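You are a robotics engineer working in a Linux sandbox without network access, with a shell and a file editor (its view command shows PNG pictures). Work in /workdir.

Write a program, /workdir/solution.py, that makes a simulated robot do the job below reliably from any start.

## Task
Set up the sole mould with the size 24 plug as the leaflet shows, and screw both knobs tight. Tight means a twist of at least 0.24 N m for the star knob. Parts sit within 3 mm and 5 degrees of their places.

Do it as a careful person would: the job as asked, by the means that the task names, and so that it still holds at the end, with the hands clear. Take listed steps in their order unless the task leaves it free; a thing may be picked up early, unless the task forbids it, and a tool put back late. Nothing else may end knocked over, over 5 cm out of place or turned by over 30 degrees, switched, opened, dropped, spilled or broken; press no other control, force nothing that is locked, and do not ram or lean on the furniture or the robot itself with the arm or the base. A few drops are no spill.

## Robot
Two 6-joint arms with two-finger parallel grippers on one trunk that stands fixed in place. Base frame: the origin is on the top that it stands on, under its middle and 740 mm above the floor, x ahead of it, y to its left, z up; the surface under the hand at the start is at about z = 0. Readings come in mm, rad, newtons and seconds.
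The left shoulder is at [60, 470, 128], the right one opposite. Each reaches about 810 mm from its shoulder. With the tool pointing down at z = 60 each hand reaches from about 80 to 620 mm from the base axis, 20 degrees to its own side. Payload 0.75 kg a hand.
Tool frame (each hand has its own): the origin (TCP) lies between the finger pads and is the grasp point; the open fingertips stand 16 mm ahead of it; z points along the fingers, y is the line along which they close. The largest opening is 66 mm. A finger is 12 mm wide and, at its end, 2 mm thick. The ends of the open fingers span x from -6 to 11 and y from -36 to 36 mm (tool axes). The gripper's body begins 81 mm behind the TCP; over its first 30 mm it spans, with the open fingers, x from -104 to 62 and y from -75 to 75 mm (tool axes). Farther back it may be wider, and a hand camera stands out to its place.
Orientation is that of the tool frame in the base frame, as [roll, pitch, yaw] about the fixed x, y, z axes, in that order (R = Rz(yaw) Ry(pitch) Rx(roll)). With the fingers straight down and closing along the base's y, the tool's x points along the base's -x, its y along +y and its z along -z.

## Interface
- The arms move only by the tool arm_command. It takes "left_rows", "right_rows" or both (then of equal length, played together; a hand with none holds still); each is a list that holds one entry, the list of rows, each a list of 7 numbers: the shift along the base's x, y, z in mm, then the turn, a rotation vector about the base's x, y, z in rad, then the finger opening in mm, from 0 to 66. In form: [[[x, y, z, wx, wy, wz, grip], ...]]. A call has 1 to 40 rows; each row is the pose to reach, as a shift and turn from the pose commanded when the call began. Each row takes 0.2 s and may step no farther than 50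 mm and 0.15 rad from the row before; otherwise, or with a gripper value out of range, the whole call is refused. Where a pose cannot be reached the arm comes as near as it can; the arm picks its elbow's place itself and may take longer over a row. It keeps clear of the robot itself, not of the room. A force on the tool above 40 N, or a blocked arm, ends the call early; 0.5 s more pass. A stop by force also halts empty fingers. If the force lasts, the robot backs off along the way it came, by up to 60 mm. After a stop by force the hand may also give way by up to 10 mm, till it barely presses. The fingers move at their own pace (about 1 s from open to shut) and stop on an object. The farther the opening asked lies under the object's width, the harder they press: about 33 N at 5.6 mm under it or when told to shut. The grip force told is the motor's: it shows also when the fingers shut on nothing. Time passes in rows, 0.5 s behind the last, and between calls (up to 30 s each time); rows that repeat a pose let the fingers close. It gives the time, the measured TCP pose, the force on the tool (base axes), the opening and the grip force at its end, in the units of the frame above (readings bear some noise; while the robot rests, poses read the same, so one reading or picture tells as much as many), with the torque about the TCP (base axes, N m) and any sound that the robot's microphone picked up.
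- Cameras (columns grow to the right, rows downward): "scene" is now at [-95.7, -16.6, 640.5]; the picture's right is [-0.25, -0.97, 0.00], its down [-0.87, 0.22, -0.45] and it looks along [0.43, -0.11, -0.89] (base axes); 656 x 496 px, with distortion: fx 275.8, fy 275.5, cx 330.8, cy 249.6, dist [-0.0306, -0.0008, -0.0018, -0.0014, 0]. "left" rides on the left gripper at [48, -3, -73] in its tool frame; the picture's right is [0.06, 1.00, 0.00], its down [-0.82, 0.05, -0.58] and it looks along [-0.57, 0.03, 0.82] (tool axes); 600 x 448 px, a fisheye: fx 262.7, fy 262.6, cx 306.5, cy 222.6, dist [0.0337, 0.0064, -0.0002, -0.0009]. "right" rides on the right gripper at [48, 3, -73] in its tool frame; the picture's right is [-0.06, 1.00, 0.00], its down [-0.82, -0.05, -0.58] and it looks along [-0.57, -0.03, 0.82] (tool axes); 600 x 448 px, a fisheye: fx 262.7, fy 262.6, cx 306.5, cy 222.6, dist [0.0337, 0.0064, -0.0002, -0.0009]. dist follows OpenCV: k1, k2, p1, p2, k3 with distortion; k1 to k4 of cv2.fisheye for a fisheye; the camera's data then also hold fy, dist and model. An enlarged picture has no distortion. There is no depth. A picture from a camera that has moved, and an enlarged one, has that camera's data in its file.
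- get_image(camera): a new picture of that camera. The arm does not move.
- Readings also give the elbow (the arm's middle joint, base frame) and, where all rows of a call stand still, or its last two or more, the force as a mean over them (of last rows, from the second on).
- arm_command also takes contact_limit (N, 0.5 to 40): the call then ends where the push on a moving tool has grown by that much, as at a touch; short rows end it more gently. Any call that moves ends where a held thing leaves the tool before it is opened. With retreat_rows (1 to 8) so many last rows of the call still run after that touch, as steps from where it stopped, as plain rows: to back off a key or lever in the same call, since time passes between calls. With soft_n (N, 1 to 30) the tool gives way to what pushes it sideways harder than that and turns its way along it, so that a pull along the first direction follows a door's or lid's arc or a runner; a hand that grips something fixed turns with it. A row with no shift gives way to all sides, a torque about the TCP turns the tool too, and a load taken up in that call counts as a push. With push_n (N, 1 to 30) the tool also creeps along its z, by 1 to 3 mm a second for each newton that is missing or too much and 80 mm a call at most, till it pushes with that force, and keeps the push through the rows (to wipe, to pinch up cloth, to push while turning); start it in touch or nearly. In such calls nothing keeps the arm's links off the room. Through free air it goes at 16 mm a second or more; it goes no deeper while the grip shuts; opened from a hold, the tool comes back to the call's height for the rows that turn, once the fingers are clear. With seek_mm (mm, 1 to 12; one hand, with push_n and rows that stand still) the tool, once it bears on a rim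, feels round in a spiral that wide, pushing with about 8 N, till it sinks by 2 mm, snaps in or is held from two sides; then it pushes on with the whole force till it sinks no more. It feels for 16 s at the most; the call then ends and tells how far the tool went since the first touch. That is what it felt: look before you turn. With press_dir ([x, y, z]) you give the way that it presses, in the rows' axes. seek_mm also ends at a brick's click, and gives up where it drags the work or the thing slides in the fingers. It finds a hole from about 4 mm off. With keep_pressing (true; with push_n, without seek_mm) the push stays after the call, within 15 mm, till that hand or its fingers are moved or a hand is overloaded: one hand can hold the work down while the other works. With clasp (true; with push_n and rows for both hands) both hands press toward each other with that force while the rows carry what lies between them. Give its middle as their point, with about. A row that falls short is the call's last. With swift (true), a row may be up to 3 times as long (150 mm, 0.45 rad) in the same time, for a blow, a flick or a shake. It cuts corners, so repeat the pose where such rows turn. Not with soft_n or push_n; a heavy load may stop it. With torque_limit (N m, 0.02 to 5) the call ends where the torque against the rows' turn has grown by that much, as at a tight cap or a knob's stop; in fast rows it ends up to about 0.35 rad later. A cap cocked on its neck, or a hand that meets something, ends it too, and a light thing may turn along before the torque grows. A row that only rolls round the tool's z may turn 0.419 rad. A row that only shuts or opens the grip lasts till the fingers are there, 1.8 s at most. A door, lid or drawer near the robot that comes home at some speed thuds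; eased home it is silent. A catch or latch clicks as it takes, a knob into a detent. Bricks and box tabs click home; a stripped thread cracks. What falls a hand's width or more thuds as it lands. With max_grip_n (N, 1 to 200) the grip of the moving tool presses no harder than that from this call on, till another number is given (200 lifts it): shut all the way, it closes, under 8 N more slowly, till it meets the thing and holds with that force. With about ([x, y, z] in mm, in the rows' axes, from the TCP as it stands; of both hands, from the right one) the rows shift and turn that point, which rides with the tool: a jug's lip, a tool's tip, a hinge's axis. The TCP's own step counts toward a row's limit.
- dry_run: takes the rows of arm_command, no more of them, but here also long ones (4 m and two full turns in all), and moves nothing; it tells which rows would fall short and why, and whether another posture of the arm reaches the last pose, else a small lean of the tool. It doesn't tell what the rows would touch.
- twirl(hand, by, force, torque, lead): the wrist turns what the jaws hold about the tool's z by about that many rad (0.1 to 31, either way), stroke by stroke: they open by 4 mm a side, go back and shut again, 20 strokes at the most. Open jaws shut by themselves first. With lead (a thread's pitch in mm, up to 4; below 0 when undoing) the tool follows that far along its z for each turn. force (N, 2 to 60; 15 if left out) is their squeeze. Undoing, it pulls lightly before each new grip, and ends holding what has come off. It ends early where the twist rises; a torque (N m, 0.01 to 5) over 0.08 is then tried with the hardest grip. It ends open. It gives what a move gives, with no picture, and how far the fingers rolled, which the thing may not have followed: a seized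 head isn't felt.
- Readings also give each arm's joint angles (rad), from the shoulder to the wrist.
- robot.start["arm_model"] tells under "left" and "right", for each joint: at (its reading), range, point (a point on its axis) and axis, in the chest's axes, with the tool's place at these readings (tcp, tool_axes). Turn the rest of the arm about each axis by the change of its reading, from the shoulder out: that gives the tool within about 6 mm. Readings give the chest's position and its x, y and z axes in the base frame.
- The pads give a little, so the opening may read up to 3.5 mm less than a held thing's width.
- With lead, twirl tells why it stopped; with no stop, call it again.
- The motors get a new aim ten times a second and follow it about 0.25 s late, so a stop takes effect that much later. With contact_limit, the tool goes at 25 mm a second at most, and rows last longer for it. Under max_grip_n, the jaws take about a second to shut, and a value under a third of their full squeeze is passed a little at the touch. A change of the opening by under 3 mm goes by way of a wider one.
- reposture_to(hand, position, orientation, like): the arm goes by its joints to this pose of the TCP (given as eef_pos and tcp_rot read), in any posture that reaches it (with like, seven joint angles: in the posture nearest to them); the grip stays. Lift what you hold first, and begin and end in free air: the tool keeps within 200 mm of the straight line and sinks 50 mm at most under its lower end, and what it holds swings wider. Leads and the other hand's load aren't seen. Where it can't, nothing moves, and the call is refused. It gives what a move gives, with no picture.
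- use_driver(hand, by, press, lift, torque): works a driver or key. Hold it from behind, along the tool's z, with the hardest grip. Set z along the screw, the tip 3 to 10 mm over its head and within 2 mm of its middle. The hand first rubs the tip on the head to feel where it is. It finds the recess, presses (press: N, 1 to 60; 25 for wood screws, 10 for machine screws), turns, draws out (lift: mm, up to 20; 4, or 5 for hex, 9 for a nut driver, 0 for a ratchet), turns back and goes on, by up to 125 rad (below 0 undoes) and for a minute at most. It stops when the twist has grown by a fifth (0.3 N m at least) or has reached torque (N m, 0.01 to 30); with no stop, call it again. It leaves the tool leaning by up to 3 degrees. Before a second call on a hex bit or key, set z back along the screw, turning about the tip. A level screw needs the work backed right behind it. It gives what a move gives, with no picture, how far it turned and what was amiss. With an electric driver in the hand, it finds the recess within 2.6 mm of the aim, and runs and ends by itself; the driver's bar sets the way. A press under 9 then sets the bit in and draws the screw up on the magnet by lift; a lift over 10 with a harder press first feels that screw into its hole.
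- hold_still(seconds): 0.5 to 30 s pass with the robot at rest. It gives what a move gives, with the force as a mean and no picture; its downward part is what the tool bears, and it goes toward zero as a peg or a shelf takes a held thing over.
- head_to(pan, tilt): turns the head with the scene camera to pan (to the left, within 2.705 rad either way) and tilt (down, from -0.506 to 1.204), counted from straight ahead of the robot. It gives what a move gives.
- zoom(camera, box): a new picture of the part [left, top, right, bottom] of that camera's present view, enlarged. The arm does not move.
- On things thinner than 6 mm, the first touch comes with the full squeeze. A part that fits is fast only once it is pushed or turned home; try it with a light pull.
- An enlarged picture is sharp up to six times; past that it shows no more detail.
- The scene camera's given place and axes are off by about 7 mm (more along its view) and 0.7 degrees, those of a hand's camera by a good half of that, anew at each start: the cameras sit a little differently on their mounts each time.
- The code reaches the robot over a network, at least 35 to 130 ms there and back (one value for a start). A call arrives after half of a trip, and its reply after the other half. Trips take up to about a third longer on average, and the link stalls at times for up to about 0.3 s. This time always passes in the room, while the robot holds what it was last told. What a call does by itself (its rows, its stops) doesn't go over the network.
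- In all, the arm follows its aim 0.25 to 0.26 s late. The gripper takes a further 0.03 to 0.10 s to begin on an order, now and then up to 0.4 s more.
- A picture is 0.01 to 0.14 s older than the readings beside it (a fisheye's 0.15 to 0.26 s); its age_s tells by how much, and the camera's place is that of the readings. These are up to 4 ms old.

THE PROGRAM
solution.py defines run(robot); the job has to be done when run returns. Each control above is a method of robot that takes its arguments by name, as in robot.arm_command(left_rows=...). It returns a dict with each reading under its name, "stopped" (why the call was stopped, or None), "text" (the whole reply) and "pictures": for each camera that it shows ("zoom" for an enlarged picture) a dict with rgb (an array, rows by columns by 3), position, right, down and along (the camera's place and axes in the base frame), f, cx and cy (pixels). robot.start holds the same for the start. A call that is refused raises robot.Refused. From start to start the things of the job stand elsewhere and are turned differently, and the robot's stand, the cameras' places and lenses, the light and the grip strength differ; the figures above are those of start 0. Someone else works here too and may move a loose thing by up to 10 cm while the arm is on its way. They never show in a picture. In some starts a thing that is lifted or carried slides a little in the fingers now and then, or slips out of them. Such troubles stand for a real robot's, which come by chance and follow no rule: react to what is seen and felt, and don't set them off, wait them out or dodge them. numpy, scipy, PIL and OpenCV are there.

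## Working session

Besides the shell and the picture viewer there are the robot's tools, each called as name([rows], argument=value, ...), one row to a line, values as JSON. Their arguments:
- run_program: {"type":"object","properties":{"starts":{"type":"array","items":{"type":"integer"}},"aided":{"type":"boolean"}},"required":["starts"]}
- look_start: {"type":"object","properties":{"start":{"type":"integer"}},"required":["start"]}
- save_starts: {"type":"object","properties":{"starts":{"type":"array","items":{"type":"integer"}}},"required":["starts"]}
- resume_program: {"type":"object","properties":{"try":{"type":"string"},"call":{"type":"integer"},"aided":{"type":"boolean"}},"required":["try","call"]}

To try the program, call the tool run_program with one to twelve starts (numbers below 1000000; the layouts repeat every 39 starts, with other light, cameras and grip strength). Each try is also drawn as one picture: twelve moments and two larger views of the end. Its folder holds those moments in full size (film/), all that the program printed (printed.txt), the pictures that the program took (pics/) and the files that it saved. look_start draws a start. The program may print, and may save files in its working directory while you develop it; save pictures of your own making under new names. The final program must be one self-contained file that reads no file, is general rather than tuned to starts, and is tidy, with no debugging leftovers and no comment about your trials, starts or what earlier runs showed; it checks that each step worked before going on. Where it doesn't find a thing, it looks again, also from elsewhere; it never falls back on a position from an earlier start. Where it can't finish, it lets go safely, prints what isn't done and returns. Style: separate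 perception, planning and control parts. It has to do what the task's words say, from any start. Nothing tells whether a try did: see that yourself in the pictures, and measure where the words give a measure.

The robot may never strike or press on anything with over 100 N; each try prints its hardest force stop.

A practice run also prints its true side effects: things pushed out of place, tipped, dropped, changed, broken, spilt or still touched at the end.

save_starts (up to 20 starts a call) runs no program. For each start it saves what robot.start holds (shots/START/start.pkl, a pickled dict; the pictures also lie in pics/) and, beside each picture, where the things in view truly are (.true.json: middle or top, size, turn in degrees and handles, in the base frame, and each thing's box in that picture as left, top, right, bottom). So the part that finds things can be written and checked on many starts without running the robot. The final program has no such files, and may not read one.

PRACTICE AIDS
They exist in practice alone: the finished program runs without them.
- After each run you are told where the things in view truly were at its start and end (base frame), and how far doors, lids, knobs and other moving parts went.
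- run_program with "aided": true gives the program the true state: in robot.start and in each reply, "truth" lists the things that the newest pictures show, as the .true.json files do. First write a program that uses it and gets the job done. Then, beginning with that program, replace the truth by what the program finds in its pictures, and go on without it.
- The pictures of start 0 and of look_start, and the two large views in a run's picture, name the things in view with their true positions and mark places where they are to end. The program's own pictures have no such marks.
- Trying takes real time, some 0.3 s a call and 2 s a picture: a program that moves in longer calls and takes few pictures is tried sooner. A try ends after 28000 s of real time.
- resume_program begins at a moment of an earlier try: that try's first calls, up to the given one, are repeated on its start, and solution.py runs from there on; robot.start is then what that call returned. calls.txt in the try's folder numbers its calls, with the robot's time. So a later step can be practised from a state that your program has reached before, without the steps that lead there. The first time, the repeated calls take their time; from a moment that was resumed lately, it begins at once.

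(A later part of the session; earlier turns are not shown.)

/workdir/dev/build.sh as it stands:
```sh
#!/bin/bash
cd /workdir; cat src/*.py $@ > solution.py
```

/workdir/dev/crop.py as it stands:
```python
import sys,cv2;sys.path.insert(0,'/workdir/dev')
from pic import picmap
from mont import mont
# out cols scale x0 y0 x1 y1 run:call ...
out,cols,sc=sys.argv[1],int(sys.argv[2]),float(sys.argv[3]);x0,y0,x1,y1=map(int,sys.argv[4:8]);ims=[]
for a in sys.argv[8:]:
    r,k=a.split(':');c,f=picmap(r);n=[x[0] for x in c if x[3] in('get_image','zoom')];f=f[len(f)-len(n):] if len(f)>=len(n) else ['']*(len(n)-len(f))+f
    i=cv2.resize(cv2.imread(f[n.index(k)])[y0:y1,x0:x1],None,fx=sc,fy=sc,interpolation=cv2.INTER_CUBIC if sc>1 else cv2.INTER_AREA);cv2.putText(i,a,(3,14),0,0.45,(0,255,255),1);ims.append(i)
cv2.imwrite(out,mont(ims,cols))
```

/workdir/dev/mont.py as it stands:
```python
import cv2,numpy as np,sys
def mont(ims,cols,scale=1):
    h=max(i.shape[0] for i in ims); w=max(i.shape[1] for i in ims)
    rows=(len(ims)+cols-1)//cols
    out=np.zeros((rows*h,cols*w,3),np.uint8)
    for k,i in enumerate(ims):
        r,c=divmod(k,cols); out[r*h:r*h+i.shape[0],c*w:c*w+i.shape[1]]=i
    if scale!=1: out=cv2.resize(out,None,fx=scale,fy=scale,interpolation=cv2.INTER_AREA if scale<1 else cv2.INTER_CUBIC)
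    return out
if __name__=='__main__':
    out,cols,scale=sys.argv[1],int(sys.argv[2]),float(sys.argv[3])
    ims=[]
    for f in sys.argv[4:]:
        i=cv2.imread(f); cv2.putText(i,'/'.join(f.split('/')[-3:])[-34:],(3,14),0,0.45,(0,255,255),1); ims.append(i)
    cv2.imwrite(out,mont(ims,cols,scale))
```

run_program(starts=[146,147,148,149,150,151,152,153,154,155,156,157], aided=false)

```text
start 146: the program ran to its end; ended at 905 s after 745 calls; force stops 0; side effects: none; picture: runs/068_start146/film.png
truly, at the start (base frame, mm): heel insert middle [479.0, -70.0, 8.0], turned 158.0 degrees; waist insert middle [349.0, 129.0, 8.0], turned -78.0 degrees; toe insert middle [150.0, 125.0, 8.0], turned 146.0 degrees; size plug middle [177.0, -418.0, 8.0], turned -72.0 degrees; ring plate middle [429.0, 271.0, 7.0], turned -174.0 degrees; top plate middle [441.0, -390.0, 22.0], turned -91.0 degrees; star knob middle [234.0, -232.0, 14.0], turned 109.0 degrees; star knob middle [473.0, -203.0, 14.0], turned 42.0 degrees; size plug middle [255.0, -380.0, 8.0], turned -90.0 degrees; size plug middle [310.0, -410.0, 8.0], turned -90.0 degrees; mould leaflet middle [634.0, -70.0, 133.0], turned -90.0 degrees
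truly, at the end (base frame, mm): heel insert middle [364.0, -16.0, 26.0], turned -90.0 degrees; waist insert middle [363.0, -59.0, 26.0], turned -89.0 degrees; toe insert middle [365.0, -114.0, 26.0], turned -90.0 degrees; size plug middle [363.0, -58.0, 26.0], turned -89.0 degrees; ring plate middle [365.0, -69.0, 33.0], turned -90.0 degrees; top plate middle [365.0, -69.0, 59.0], turned -90.0 degrees; star knob middle [402.0, -156.0, 62.0], turned 71.0 degrees; star knob middle [328.0, 16.0, 62.0], turned -77.0 degrees; size plug middle [310.0, -410.0, 8.0], turned -90.0 degrees; size plug middle [255.0, -380.0, 8.0], turned -90.0 degrees; sealed wax tin middle [645.0, -470.0, 30.0], turned -78.0 degrees
Done: heel insert
Done: toe insert
Done: waist insert
Done: size 24 plug
Done: ring plate
Done: top plate
Done: star knob
Done: star knob

start 147: the program ran to its end; ended at 836 s after 703 calls; force stops 0; side effects: none; picture: runs/068_start147/film.png
truly, at the start (base frame, mm): heel insert middle [190.0, 122.0, 8.0], turned -132.0 degrees; waist insert middle [192.0, -53.0, 8.0], turned -161.0 degrees; toe insert middle [330.0, 266.0, 8.0], turned -124.0 degrees; size plug middle [265.0, -235.0, 8.0], turned -98.0 degrees; ring plate middle [540.0, 271.0, 7.0], turned 28.0 degrees; top plate middle [407.0, -477.0, 22.0], turned -99.0 degrees; star knob middle [159.0, -234.0, 14.0], turned -45.0 degrees; star knob middle [310.0, -318.0, 14.0], turned -64.0 degrees; mould leaflet middle [571.0, -88.0, 133.0], turned -100.0 degrees; size plug middle [255.0, -380.0, 8.0], turned -90.0 degrees; size plug middle [310.0, -410.0, 8.0], turned -90.0 degrees
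truly, at the end (base frame, mm): heel insert middle [364.0, -16.0, 26.0], turned -90.0 degrees; waist insert middle [363.0, -61.0, 26.0], turned -90.0 degrees; toe insert middle [364.0, -114.0, 26.0], turned -90.0 degrees; size plug middle [363.0, -60.0, 26.0], turned -90.0 degrees; ring plate middle [365.0, -70.0, 33.0], turned -90.0 degrees; top plate middle [365.0, -69.0, 59.0], turned -90.0 degrees; star knob middle [402.0, -156.0, 62.0], turned -109.0 degrees; star knob middle [328.0, 16.0, 62.0], turned -47.0 degrees; size plug middle [310.0, -410.0, 8.0], turned -90.0 degrees; size plug middle [255.0, -380.0, 8.0], turned -90.0 degrees
Done: heel insert
Done: toe insert
Done: waist insert
Done: size 24 plug
Done: ring plate
Done: top plate
Done: star knob
Done: star knob

start 148: the program ran to its end; ended at 890 s after 741 calls; force stops 0; side effects: none; picture: runs/068_start148/film.png
truly, at the start (base frame, mm): heel insert middle [294.0, 129.0, 8.0], turned -64.0 degrees; waist insert middle [443.0, 130.0, 8.0], turned 139.0 degrees; toe insert middle [240.0, 351.0, 8.0], turned -161.0 degrees; size plug middle [295.0, -330.0, 8.0], turned -14.0 degrees; ring plate middle [443.0, 319.0, 7.0], turned -173.0 degrees; top plate middle [428.0, -326.0, 22.0], turned -76.0 degrees; star knob middle [162.0, -37.0, 14.0], turned -10.0 degrees; star knob middle [179.0, -305.0, 14.0], turned 151.0 degrees; mould leaflet middle [628.0, -67.0, 133.0], turned -90.0 degrees; size plug middle [255.0, -380.0, 8.0], turned -90.0 degrees
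truly, at the end (base frame, mm): heel insert middle [365.0, -16.0, 26.0], turned -91.0 degrees; waist insert middle [364.0, -59.0, 26.0], turned -90.0 degrees; toe insert middle [365.0, -114.0, 26.0], turned -90.0 degrees; size plug middle [365.0, -57.0, 26.0], turned -91.0 degrees; ring plate middle [365.0, -71.0, 33.0], turned -90.0 degrees; top plate middle [365.0, -69.0, 59.0], turned -90.0 degrees; star knob middle [328.0, 16.0, 62.0], turned -77.0 degrees; star knob middle [402.0, -156.0, 62.0], turned 132.0 degrees; size plug middle [310.0, -410.0, 8.0], turned -90.0 degrees; size plug middle [255.0, -380.0, 8.0], turned -90.0 degrees; sealed wax tin middle [645.0, -470.0, 30.0], turned -78.0 degrees
Done: heel insert
Done: toe insert
Done: waist insert
Done: size 24 plug
Done: ring plate
Done: top plate
Done: star knob
Done: star knob

start 149: the program ran to its end; ended at 932 s after 768 calls; force stops 0; side effects: none; picture: runs/068_start149/film.png
truly, at the start (base frame, mm): heel insert middle [348.0, 159.0, 8.0], turned 51.0 degrees; waist insert middle [129.0, -149.0, 8.0], turned 12.0 degrees; toe insert middle [69.0, 287.0, 8.0], turned 89.0 degrees; size plug middle [9.0, -264.0, 8.0], turned 11.0 degrees; ring plate middle [404.0, 349.0, 7.0], turned -155.0 degrees; top plate middle [342.0, -417.0, 22.0], turned -100.0 degrees; star knob middle [294.0, -206.0, 14.0], turned -26.0 degrees; star knob middle [224.0, -272.0, 14.0], turned -128.0 degrees; sealed wax tin middle [545.0, -420.0, 30.0], turned -78.0 degrees; size plug middle [210.0, -360.0, 8.0], turned -90.0 degrees; size plug middle [155.0, -330.0, 8.0], turned -90.0 degrees; mould leaflet middle [534.0, -20.0, 133.0], turned -90.0 degrees
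truly, at the end (base frame, mm): ring plate middle [265.0, -20.0, 33.0], turned -90.0 degrees; top plate middle [265.0, -19.0, 59.0], turned -90.0 degrees; star knob middle [228.0, 66.0, 62.0], turned -106.0 degrees; star knob middle [302.0, -106.0, 62.0], turned -168.0 degrees; size plug middle [210.0, -360.0, 8.0], turned -90.0 degrees; size plug middle [155.0, -330.0, 8.0], turned -90.0 degrees; sealed wax tin middle [545.0, -420.0, 30.0], turned -78.0 degrees
Done: heel insert
Setback: the toe insert is not where it was
Done: toe insert
Done: waist insert
Done: size 24 plug
Setback: the ring plate has slipped
Done: ring plate
Done: top plate
Done: star knob
Done: star knob

start 150: the program ran to its end; ended at 886 s after 750 calls; force stops 0; side effects: none; picture: runs/068_start150/film.png
truly, at the start (base frame, mm): heel insert middle [293.0, 133.0, 8.0], turned -2.0 degrees; waist insert middle [235.0, -90.0, 8.0], turned -163.0 degrees; toe insert middle [187.0, 249.0, 8.0], turned 45.0 degrees; size plug middle [284.0, -243.0, 8.0], turned 11.0 degrees; ring plate middle [520.0, 305.0, 7.0], turned 76.0 degrees; top plate middle [459.0, -439.0, 22.0], turned 68.0 degrees; star knob middle [484.0, 27.0, 14.0], turned -106.0 degrees; star knob middle [463.0, -70.0, 14.0], turned 34.0 degrees; mould leaflet middle [634.0, -70.0, 133.0], turned -90.0 degrees; size plug middle [255.0, -380.0, 8.0], turned -90.0 degrees; size plug middle [310.0, -410.0, 8.0], turned -90.0 degrees
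truly, at the end (base frame, mm): heel insert middle [365.0, -16.0, 26.0], turned -90.0 degrees; waist insert middle [363.0, -61.0, 26.0], turned -90.0 degrees; toe insert middle [364.0, -115.0, 26.0], turned -90.0 degrees; size plug middle [363.0, -60.0, 26.0], turned -91.0 degrees; ring plate middle [365.0, -70.0, 33.0], turned -90.0 degrees; top plate middle [365.0, -69.0, 59.0], turned -90.0 degrees; star knob middle [328.0, 16.0, 62.0], turned -107.0 degrees; star knob middle [402.0, -156.0, 62.0], turned -46.0 degrees; size plug middle [310.0, -410.0, 8.0], turned -90.0 degrees; size plug middle [255.0, -380.0, 8.0], turned -90.0 degrees
Done: heel insert
Done: toe insert
Done: waist insert
Done: size 24 plug
Done: ring plate
Done: top plate
Done: star knob
Done: star knob

start 151: the program ran to its end; ended at 889 s after 709 calls; force stops 0; side effects: none; picture: runs/068_start151/film.png
truly, at the start (base frame, mm): heel insert middle [225.0, 138.0, 8.0], turned -179.0 degrees; waist insert middle [296.0, 130.0, 8.0], turned 28.0 degrees; toe insert middle [157.0, 230.0, 8.0], turned -153.0 degrees; size plug middle [204.0, -320.0, 8.0], turned -157.0 degrees; ring plate middle [417.0, 271.0, 7.0], turned -164.0 degrees; top plate middle [451.0, -436.0, 22.0], turned 85.0 degrees; star knob middle [208.0, -86.0, 14.0], turned -96.0 degrees; star knob middle [413.0, -256.0, 14.0], turned -7.0 degrees; mould leaflet middle [634.0, -70.0, 133.0], turned -90.0 degrees; size plug middle [255.0, -380.0, 8.0], turned -90.0 degrees
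truly, at the end (base frame, mm): heel insert middle [365.0, -16.0, 26.0], turned -90.0 degrees; waist insert middle [364.0, -60.0, 26.0], turned -90.0 degrees; toe insert middle [364.0, -114.0, 26.0], turned -90.0 degrees; size plug middle [364.0, -59.0, 26.0], turned -90.0 degrees; ring plate middle [365.0, -70.0, 33.0], turned -90.0 degrees; top plate middle [365.0, -69.0, 59.0], turned -90.0 degrees; star knob middle [328.0, 16.0, 62.0], turned -77.0 degrees; star knob middle [402.0, -156.0, 62.0], turned -49.0 degrees; size plug middle [310.0, -410.0, 8.0], turned -90.0 degrees; size plug middle [255.0, -380.0, 8.0], turned -90.0 degrees
Done: heel insert
Done: toe insert
Done: waist insert
Done: size 24 plug
Done: ring plate
Done: top plate
Done: star knob
Done: star knob

start 152: the program ran to its end; ended at 909 s after 725 calls; force stops 0; side effects: none; picture: runs/068_start152/film.png
truly, at the start (base frame, mm): heel insert middle [285.0, 154.0, 8.0], turned 177.0 degrees; waist insert middle [468.0, 161.0, 8.0], turned -53.0 degrees; toe insert middle [189.0, 320.0, 8.0], turned -120.0 degrees; size plug middle [42.0, -219.0, 8.0], turned -123.0 degrees; ring plate middle [476.0, 353.0, 7.0], turned 16.0 degrees; top plate middle [424.0, -295.0, 22.0], turned -100.0 degrees; star knob middle [188.0, -52.0, 14.0], turned -52.0 degrees; star knob middle [216.0, 32.0, 14.0], turned -9.0 degrees; size plug middle [310.0, -360.0, 8.0], turned -90.0 degrees; size plug middle [255.0, -330.0, 8.0], turned -90.0 degrees; sealed wax tin middle [645.0, -420.0, 30.0], turned -78.0 degrees
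truly, at the end (base frame, mm): heel insert middle [364.0, 34.0, 26.0], turned -90.0 degrees; waist insert middle [363.0, -11.0, 26.0], turned -90.0 degrees; toe insert middle [364.0, -64.0, 26.0], turned -90.0 degrees; size plug middle [364.0, -10.0, 26.0], turned -88.0 degrees; ring plate middle [364.0, -20.0, 33.0], turned -90.0 degrees; top plate middle [365.0, -19.0, 59.0], turned -90.0 degrees; star knob middle [402.0, -106.0, 62.0], turned -108.0 degrees; star knob middle [328.0, 66.0, 62.0], turned -108.0 degrees; size plug middle [310.0, -360.0, 8.0], turned -90.0 degrees; size plug middle [255.0, -330.0, 8.0], turned -90.0 degrees
Done: heel insert
Done: toe insert
Done: waist insert
Done: size 24 plug
Done: ring plate
Done: top plate
Done: star knob
Done: star knob

start 153: the program ran to its end; ended at 1020 s after 819 calls; force stops 0; side effects: none; picture: runs/068_start153/film.png
truly, at the start (base frame, mm): heel insert middle [273.0, 239.0, 8.0], turned 94.0 degrees; waist insert middle [215.0, 23.0, 8.0], turned 10.0 degrees; toe insert middle [249.0, 441.0, 8.0], turned -2.0 degrees; size plug middle [90.0, -300.0, 8.0], turned -124.0 degrees; ring plate middle [394.0, 318.0, 7.0], turned 86.0 degrees; top plate middle [452.0, -371.0, 22.0], turned -15.0 degrees; star knob middle [244.0, -347.0, 14.0], turned -92.0 degrees; star knob middle [127.0, 7.0, 14.0], turned 16.0 degrees; mould leaflet middle [596.0, -36.0, 133.0], turned -92.0 degrees; size plug middle [255.0, -280.0, 8.0], turned -90.0 degrees; size plug middle [310.0, -310.0, 8.0], turned -90.0 degrees
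truly, at the end (base frame, mm): heel insert middle [365.0, 84.0, 26.0], turned -91.0 degrees; waist insert middle [363.0, 41.0, 26.0], turned -90.0 degrees; toe insert middle [365.0, -14.0, 26.0], turned -90.0 degrees; size plug middle [364.0, 42.0, 26.0], turned -90.0 degrees; ring plate middle [365.0, 30.0, 33.0], turned -90.0 degrees; top plate middle [365.0, 31.0, 59.0], turned -90.0 degrees; star knob middle [402.0, -56.0, 62.0], turned -137.0 degrees; star knob middle [328.0, 116.0, 62.0], turned -109.0 degrees; size plug middle [310.0, -310.0, 8.0], turned -90.0 degrees; size plug middle [255.0, -280.0, 8.0], turned -90.0 degrees
Setback: the heel insert is not where it was
Done: heel insert
Done: toe insert
Done: waist insert
Setback: the size 24 plug does not sit in its place
Done: size 24 plug
Done: ring plate
Done: top plate
Done: star knob
Done: star knob

start 154: the program ran to its end; ended at 921 s after 761 calls; force stops 0; side effects: none; picture: runs/068_start154/film.png
truly, at the start (base frame, mm): heel insert middle [237.0, 67.0, 8.0], turned 33.0 degrees; waist insert middle [61.0, 255.0, 8.0], turned -52.0 degrees; toe insert middle [207.0, 177.0, 8.0], turned -33.0 degrees; size plug middle [189.0, -451.0, 8.0], turned -154.0 degrees; ring plate middle [390.0, 229.0, 7.0], turned -73.0 degrees; top plate middle [450.0, -414.0, 22.0], turned -80.0 degrees; star knob middle [281.0, -237.0, 14.0], turned 91.0 degrees; star knob middle [244.0, -67.0, 14.0], turned -118.0 degrees; mould leaflet middle [595.0, -26.0, 133.0], turned -92.0 degrees; size plug middle [255.0, -380.0, 8.0], turned -90.0 degrees; size plug middle [310.0, -410.0, 8.0], turned -90.0 degrees
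truly, at the end (base frame, mm): heel insert middle [364.0, -16.0, 26.0], turned -90.0 degrees; waist insert middle [363.0, -61.0, 26.0], turned -90.0 degrees; toe insert middle [365.0, -114.0, 26.0], turned -90.0 degrees; size plug middle [363.0, -61.0, 26.0], turned -90.0 degrees; ring plate middle [365.0, -70.0, 33.0], turned -90.0 degrees; top plate middle [365.0, -70.0, 59.0], turned -90.0 degrees; star knob middle [402.0, -156.0, 62.0], turned 72.0 degrees; star knob middle [328.0, 16.0, 62.0], turned 162.0 degrees; size plug middle [310.0, -410.0, 8.0], turned -90.0 degrees; size plug middle [255.0, -380.0, 8.0], turned -90.0 degrees; sealed wax tin middle [645.0, -470.0, 30.0], turned -78.0 degrees
Done: heel insert
Done: toe insert
Done: waist insert
Done: size 24 plug
Done: ring plate
Done: top plate
Done: star knob
Done: star knob

start 155: the program ran to its end; ended at 908 s after 763 calls; force stops 0; side effects: none; picture: runs/068_start155/film.png
truly, at the start (base frame, mm): heel insert middle [324.0, 160.0, 8.0], turned -23.0 degrees; waist insert middle [217.0, -53.0, 8.0], turned 91.0 degrees; toe insert middle [120.0, 194.0, 8.0], turned 30.0 degrees; size plug middle [309.0, -361.0, 8.0], turned -115.0 degrees; ring plate middle [450.0, 199.0, 7.0], turned 82.0 degrees; top plate middle [448.0, -380.0, 22.0], turned -2.0 degrees; star knob middle [245.0, 4.0, 14.0], turned -175.0 degrees; star knob middle [184.0, -288.0, 14.0], turned 173.0 degrees; mould leaflet middle [634.0, -70.0, 133.0], turned -90.0 degrees; size plug middle [255.0, -380.0, 8.0], turned -90.0 degrees; size plug middle [310.0, -410.0, 8.0], turned -90.0 degrees
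truly, at the end (base frame, mm): heel insert middle [365.0, -16.0, 26.0], turned -90.0 degrees; waist insert middle [363.0, -59.0, 26.0], turned -90.0 degrees; toe insert middle [365.0, -115.0, 26.0], turned -90.0 degrees; size plug middle [364.0, -58.0, 26.0], turned -92.0 degrees; ring plate middle [365.0, -70.0, 33.0], turned -90.0 degrees; top plate middle [365.0, -69.0, 59.0], turned -90.0 degrees; star knob middle [328.0, 16.0, 62.0], turned -137.0 degrees; star knob middle [402.0, -156.0, 62.0], turned 131.0 degrees; size plug middle [310.0, -410.0, 8.0], turned -90.0 degrees; size plug middle [255.0, -380.0, 8.0], turned -90.0 degrees
Setback: the heel insert is not where it was
Done: heel insert
Done: toe insert
Done: waist insert
Done: size 24 plug
Done: ring plate
Done: top plate
Done: star knob
Done: star knob

start 156: the program ran to its end; ended at 803 s after 688 calls; force stops 0; side effects: none; picture: runs/068_start156/film.png
truly, at the start (base frame, mm): heel insert middle [117.0, -73.0, 8.0], turned -141.0 degrees; waist insert middle [257.0, 147.0, 8.0], turned 8.0 degrees; toe insert middle [79.0, 221.0, 8.0], turned 75.0 degrees; size plug middle [126.0, -267.0, 8.0], turned -141.0 degrees; ring plate middle [437.0, 267.0, 7.0], turned -6.0 degrees; top plate middle [338.0, -398.0, 22.0], turned -77.0 degrees; star knob middle [135.0, -171.0, 14.0], turned -150.0 degrees; star knob middle [184.0, -254.0, 14.0], turned -93.0 degrees; mould leaflet middle [512.0, -33.0, 133.0], turned -90.0 degrees; size plug middle [155.0, -380.0, 8.0], turned -90.0 degrees; size plug middle [210.0, -410.0, 8.0], turned -90.0 degrees
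truly, at the end (base frame, mm): heel insert middle [265.0, -16.0, 26.0], turned -91.0 degrees; waist insert middle [264.0, -61.0, 26.0], turned -90.0 degrees; toe insert middle [265.0, -114.0, 26.0], turned -90.0 degrees; size plug middle [265.0, -60.0, 26.0], turned -91.0 degrees; ring plate middle [265.0, -70.0, 33.0], turned -90.0 degrees; top plate middle [265.0, -70.0, 59.0], turned -90.0 degrees; star knob middle [228.0, 16.0, 62.0], turned 131.0 degrees; star knob middle [302.0, -156.0, 62.0], turned 133.0 degrees; size plug middle [210.0, -410.0, 8.0], turned -90.0 degrees; size plug middle [155.0, -380.0, 8.0], turned -90.0 degrees; sealed wax tin middle [545.0, -470.0, 30.0], turned -78.0 degrees
Done: heel insert
Done: toe insert
Done: waist insert
Done: size 24 plug
Done: ring plate
Done: top plate
Done: star knob
Done: star knob

start 157: the program ran to its end; ended at 1108 s after 868 calls; force stops 0; side effects: none; picture: runs/068_start157/film.png
truly, at the start (base frame, mm): heel insert middle [265.0, -113.0, 8.0], turned 106.0 degrees; waist insert middle [169.0, -33.0, 8.0], turned 169.0 degrees; toe insert middle [320.0, 354.0, 8.0], turned -79.0 degrees; size plug middle [187.0, -180.0, 8.0], turned -91.0 degrees; ring plate middle [311.0, 166.0, 7.0], turned -8.0 degrees; top plate middle [444.0, -366.0, 22.0], turned -102.0 degrees; star knob middle [487.0, -82.0, 14.0], turned 133.0 degrees; star knob middle [239.0, -258.0, 14.0], turned 121.0 degrees; mould leaflet middle [634.0, -70.0, 133.0], turned -90.0 degrees; size plug middle [255.0, -380.0, 8.0], turned -90.0 degrees; size plug middle [310.0, -410.0, 8.0], turned -90.0 degrees
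truly, at the end (base frame, mm): toe insert middle [365.0, -114.0, 26.0], turned -90.0 degrees; ring plate middle [365.0, -70.0, 33.0], turned -90.0 degrees; top plate middle [365.0, -70.0, 59.0], turned -90.0 degrees; star knob middle [328.0, 16.0, 62.0], turned 133.0 degrees; star knob middle [402.0, -156.0, 62.0], turned 72.0 degrees; size plug middle [310.0, -410.0, 8.0], turned -90.0 degrees; size plug middle [255.0, -380.0, 8.0], turned -90.0 degrees
Setback: the right arm was stopped: stopped in row 7 (right hand): the held thing left the tool; the commanded pose is now the measured one
Setback: the right arm was stopped: stopped (right hand): the held thing left the tool; the commanded pose is now the measured one
Done: heel insert
Setback: the toe insert is not where it was
Done: toe insert
Done: waist insert
Done: size 24 plug
Setback: the left arm was stopped: stopped in row 11 (left hand): the held thing left the tool; the commanded pose is now the measured one
Done: ring plate
Done: top plate
Done: star knob
Done: star knob
```

```bash
cd /workdir; for s in 149 157 153; do echo == $s; cut -c1-160 runs/068_start$s/printed.txt | head -20; ls runs/068_start$s/film | tr '\n' ' '; echo; done; grep -c . runs/068_start149/calls.txt; grep -h "stopped\|force" runs/068_start*/calls.txt | cut -c1-120 | head
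```

```text
== 149
Done: heel insert
Setback: the toe insert is not where it was
Done: toe insert
Done: waist insert
Done: size 24 plug
Setback: the ring plate has slipped
Done: ring plate
Done: top plate
Done: star knob
Done: star knob
00_0s.png 01_43s.png 02_78s.png 03_120s.png 04_187s.png 05_275s.png 06_370s.png 07_482s.png 08_564s.png 09_684s.png 10_776s.png 11_932s.png 
== 157
Setback: the right arm was stopped: stopped in row 7 (right hand): the held thing left the tool; the commanded pose is now the measured one
Setback: the right arm was stopped: stopped (right hand): the held thing left the tool; the commanded pose is now the measured one
Done: heel insert
Setback: the toe insert is not where it was
Done: toe insert
Done: waist insert
Done: size 24 plug
Setback: the left arm was stopped: stopped in row 11 (left hand): the held thing left the tool; the commanded pose is now the measured one
Done: ring plate
Done: top plate
Done: star knob
Done: star knob
00_0s.png 01_44s.png 02_84s.png 03_169s.png 04_248s.png 05_359s.png 06_458s.png 07_546s.png 08_628s.png 09_828s.png 10_931s.png 11_1108s.png 
== 153
Setback: the heel insert is not where it was
Done: heel insert
Done: toe insert
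Done: waist insert
Setback: the size 24 plug does not sit in its place
Done: size 24 plug
Done: ring plate
Done: top plate
Done: star knob
Done: star knob
00_0s.png 01_45s.png 02_74s.png 03_129s.png 04_195s.png 05_288s.png 06_390s.png 07_535s.png 08_628s.png 09_774s.png 10_864s.png 11_1020s.png 
768
```

View /workdir/runs/068_start149/film.png

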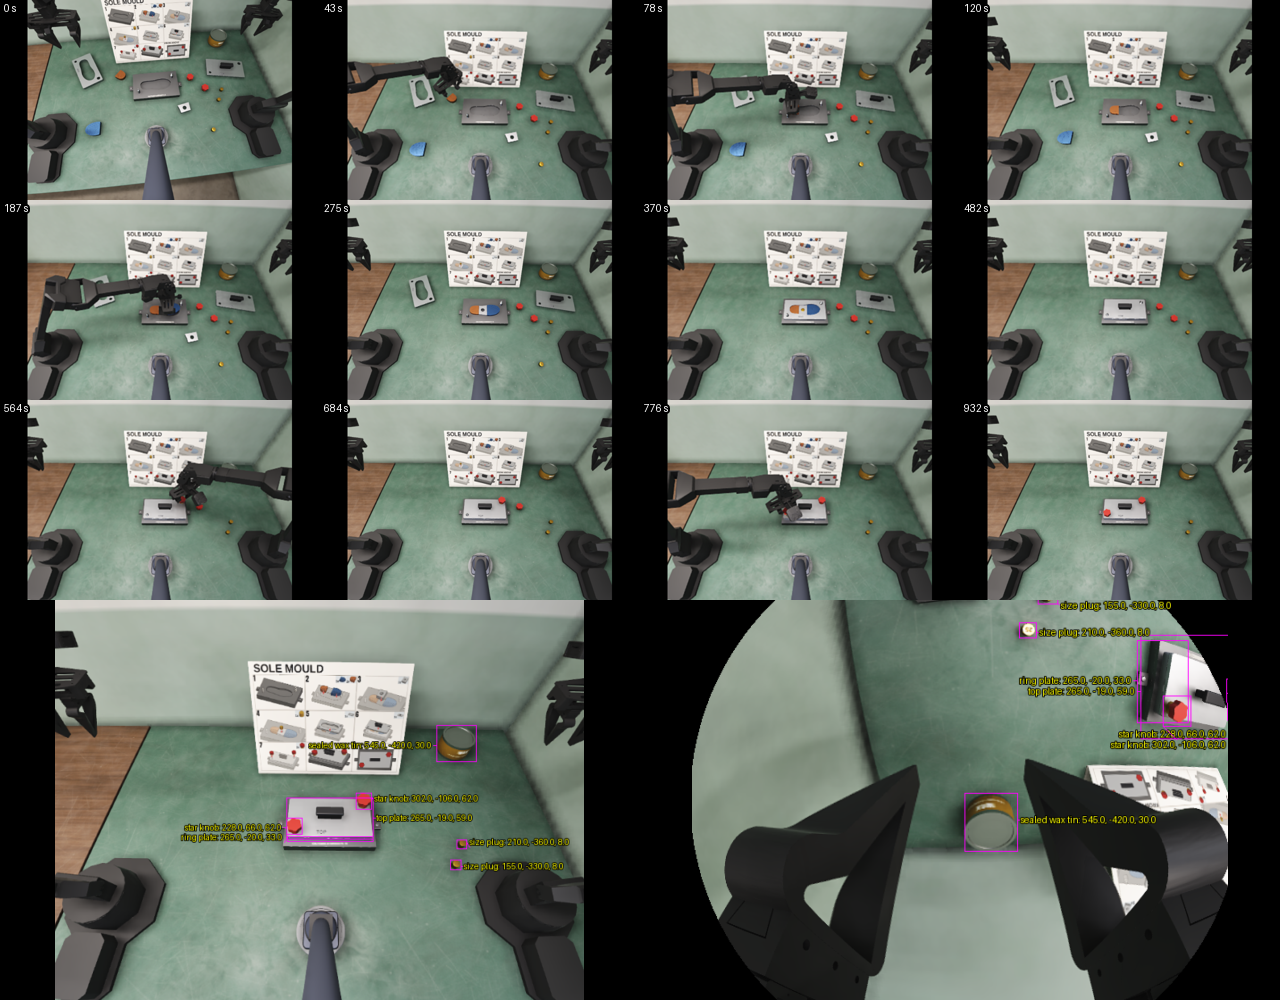

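View /workdir/runs/068_start157/film.png

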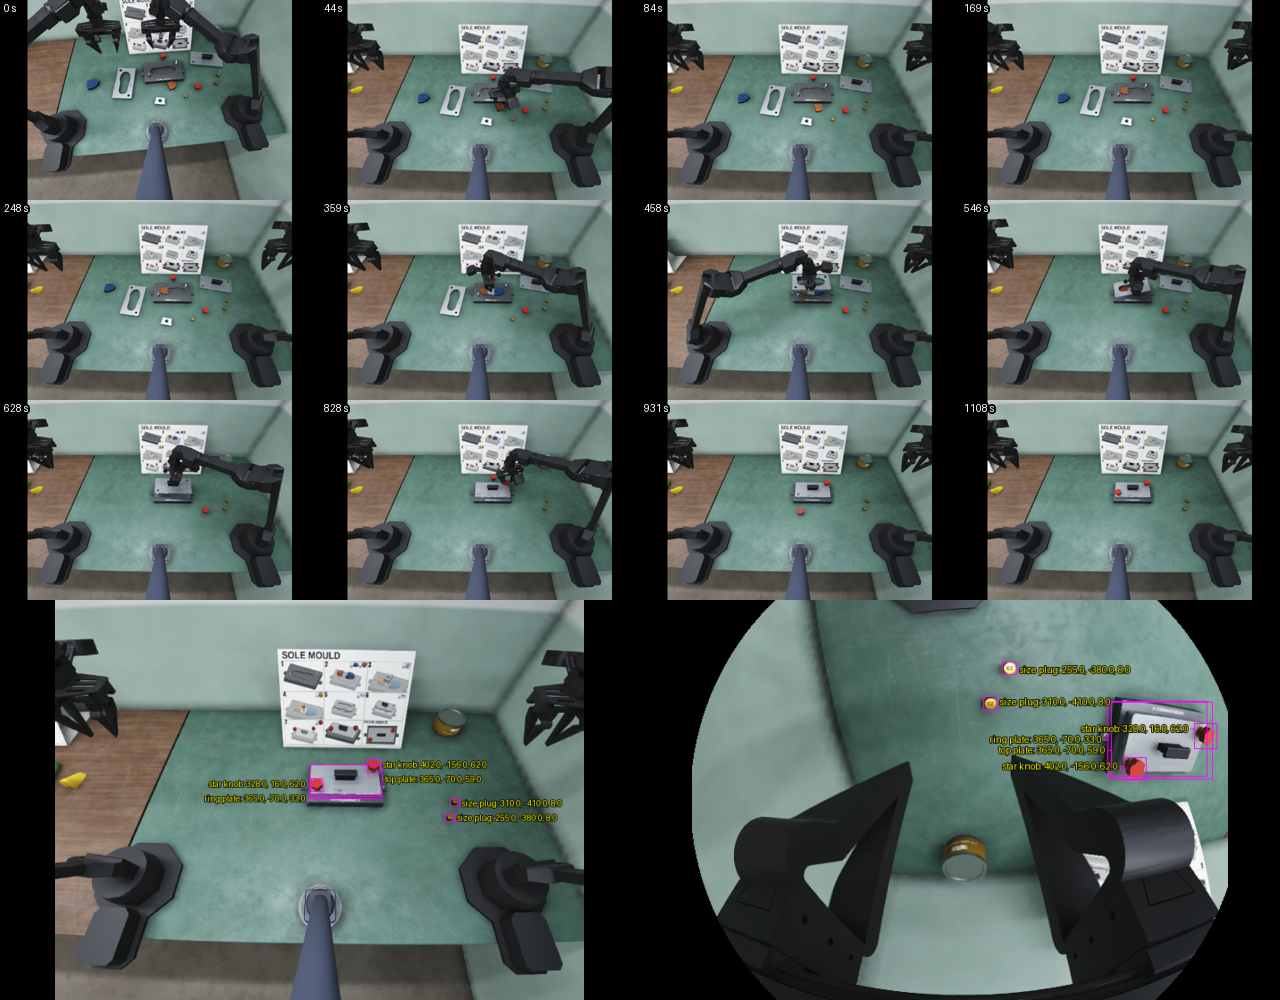

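```bash
cd /workdir; cat dev/pic.py; for s in 149 157; do echo; echo $s; awk '$4=="get_image" || $4=="head_to"' runs/068_start$s/calls.txt | awk '$2>300 && $2<680 {printf "%s(%d,%s) ",$1,$2,substr($4,1,1)}'; done
```

```text
import sys,glob,os
def picmap(run):
    calls=[l.split() for l in open(f'/workdir/runs/{run}/calls.txt') if l[0].isdigit()]
    files=sorted((f for f in glob.glob(f'/workdir/runs/{run}/pics/*') if not f.endswith('json')),key=lambda f:(int(os.path.basename(f).split('_')[0]),f))
    return calls,files
if __name__=='__main__':
    c,f=picmap(sys.argv[1]);n=[x[0] for x in c if x[3] in('get_image','zoom')]
    print(len(n),len(f))
    f=f[len(f)-len(n):]
    for k in sys.argv[2:]: print(k,f[n.index(k)])

149
280(300,g) 283(303,g) 289(308,g) 298(316,g) 303(320,g) 309(326,g) 313(332,h) 315(333,g) 319(339,g) 322(341,g) 332(352,g) 339(360,g) 342(362,g) 347(371,h) 349(372,g) 364(399,g) 368(407,h) 370(408,g) 374(413,g) 377(415,g) 387(426,g) 391(433,g) 394(436,g) 400(444,g) 411(459,g) 420(466,g) 430(476,g) 433(481,h) 435(482,g) 439(488,g) 442(491,g) 452(501,g) 456(505,g) 459(508,g) 464(513,g) 473(521,g) 478(525,g) 485(534,g) 495(549,g) 505(565,g) 515(581,g) 525(596,g) 535(612,g) 545(632,g) 555(651,g) 577(675,g) 
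157
247(300,g) 250(305,h) 252(306,g) 257(312,g) 260(315,g) 270(326,g) 274(331,g) 277(334,g) 282(338,g) 291(345,g) 296(349,g) 299(352,g) 305(358,g) 308(363,h) 310(364,g) 315(373,g) 318(376,g) 329(386,g) 333(391,g) 336(394,g) 342(399,g) 351(406,g) 356(410,g) 361(414,g) 366(418,g) 372(426,g) 377(434,h) 379(435,g) 383(440,g) 386(443,g) 396(453,g) 400(458,g) 403(461,g) 409(470,g) 422(490,h) 424(491,g) 440(525,g) 447(537,g) 460(554,h) 462(556,g) 477(585,g) 481(593,h) 483(594,g) 487(599,g) 490(601,g) 500(612,g) 505(618,g) 508(621,g) 514(629,g) 525(644,g) 534(652,g) 546(664,g) 549(669,h) 551(670,g) 555(677,g) 
```

```bash
cd /workdir; python3 dev/crop.py /tmp/a.png 3 0.9 0 0 600 448 068_start149:342 068_start149:364 068_start157:372 068_start157:440 068_start157:477 068_start157:483
```

```text
(no output)
```

View /tmp/a.png

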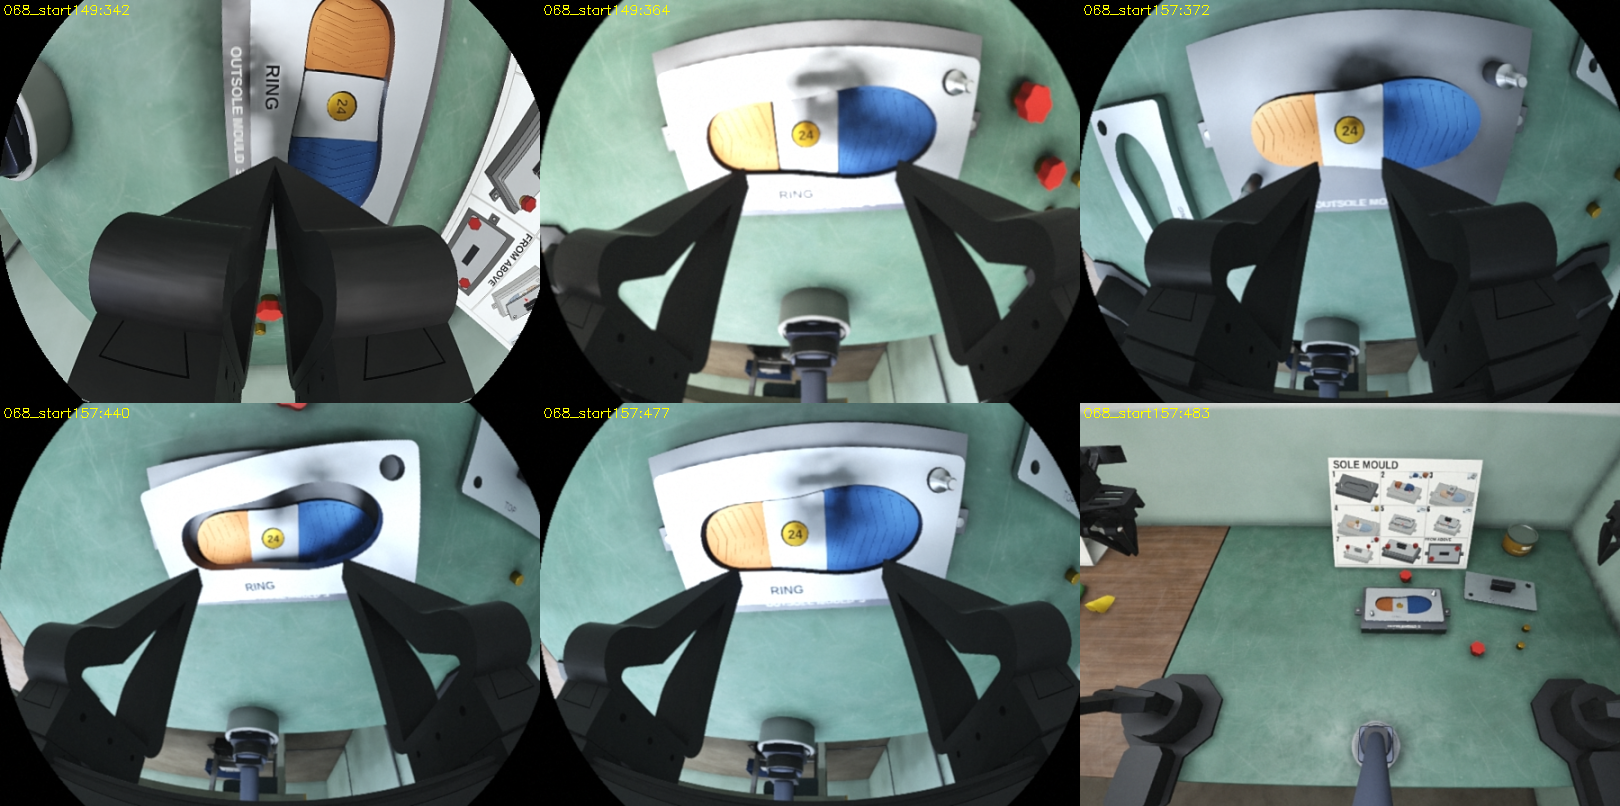

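```bash
cd /workdir; cmp solution.py bak/solution_068.py && echo backed; dev/build.sh dev/ck.py; tail -5 solution.py | cut -c1-80; grep -c "RESUME\|MULTI" solution.py
```

```text
backed
Job.look=_l

def TRACE():
    import sys,traceback
    if not isinstance(sys.exc_info()[1],Setback): print('EXC',repr(sys.exc_info(
0
```

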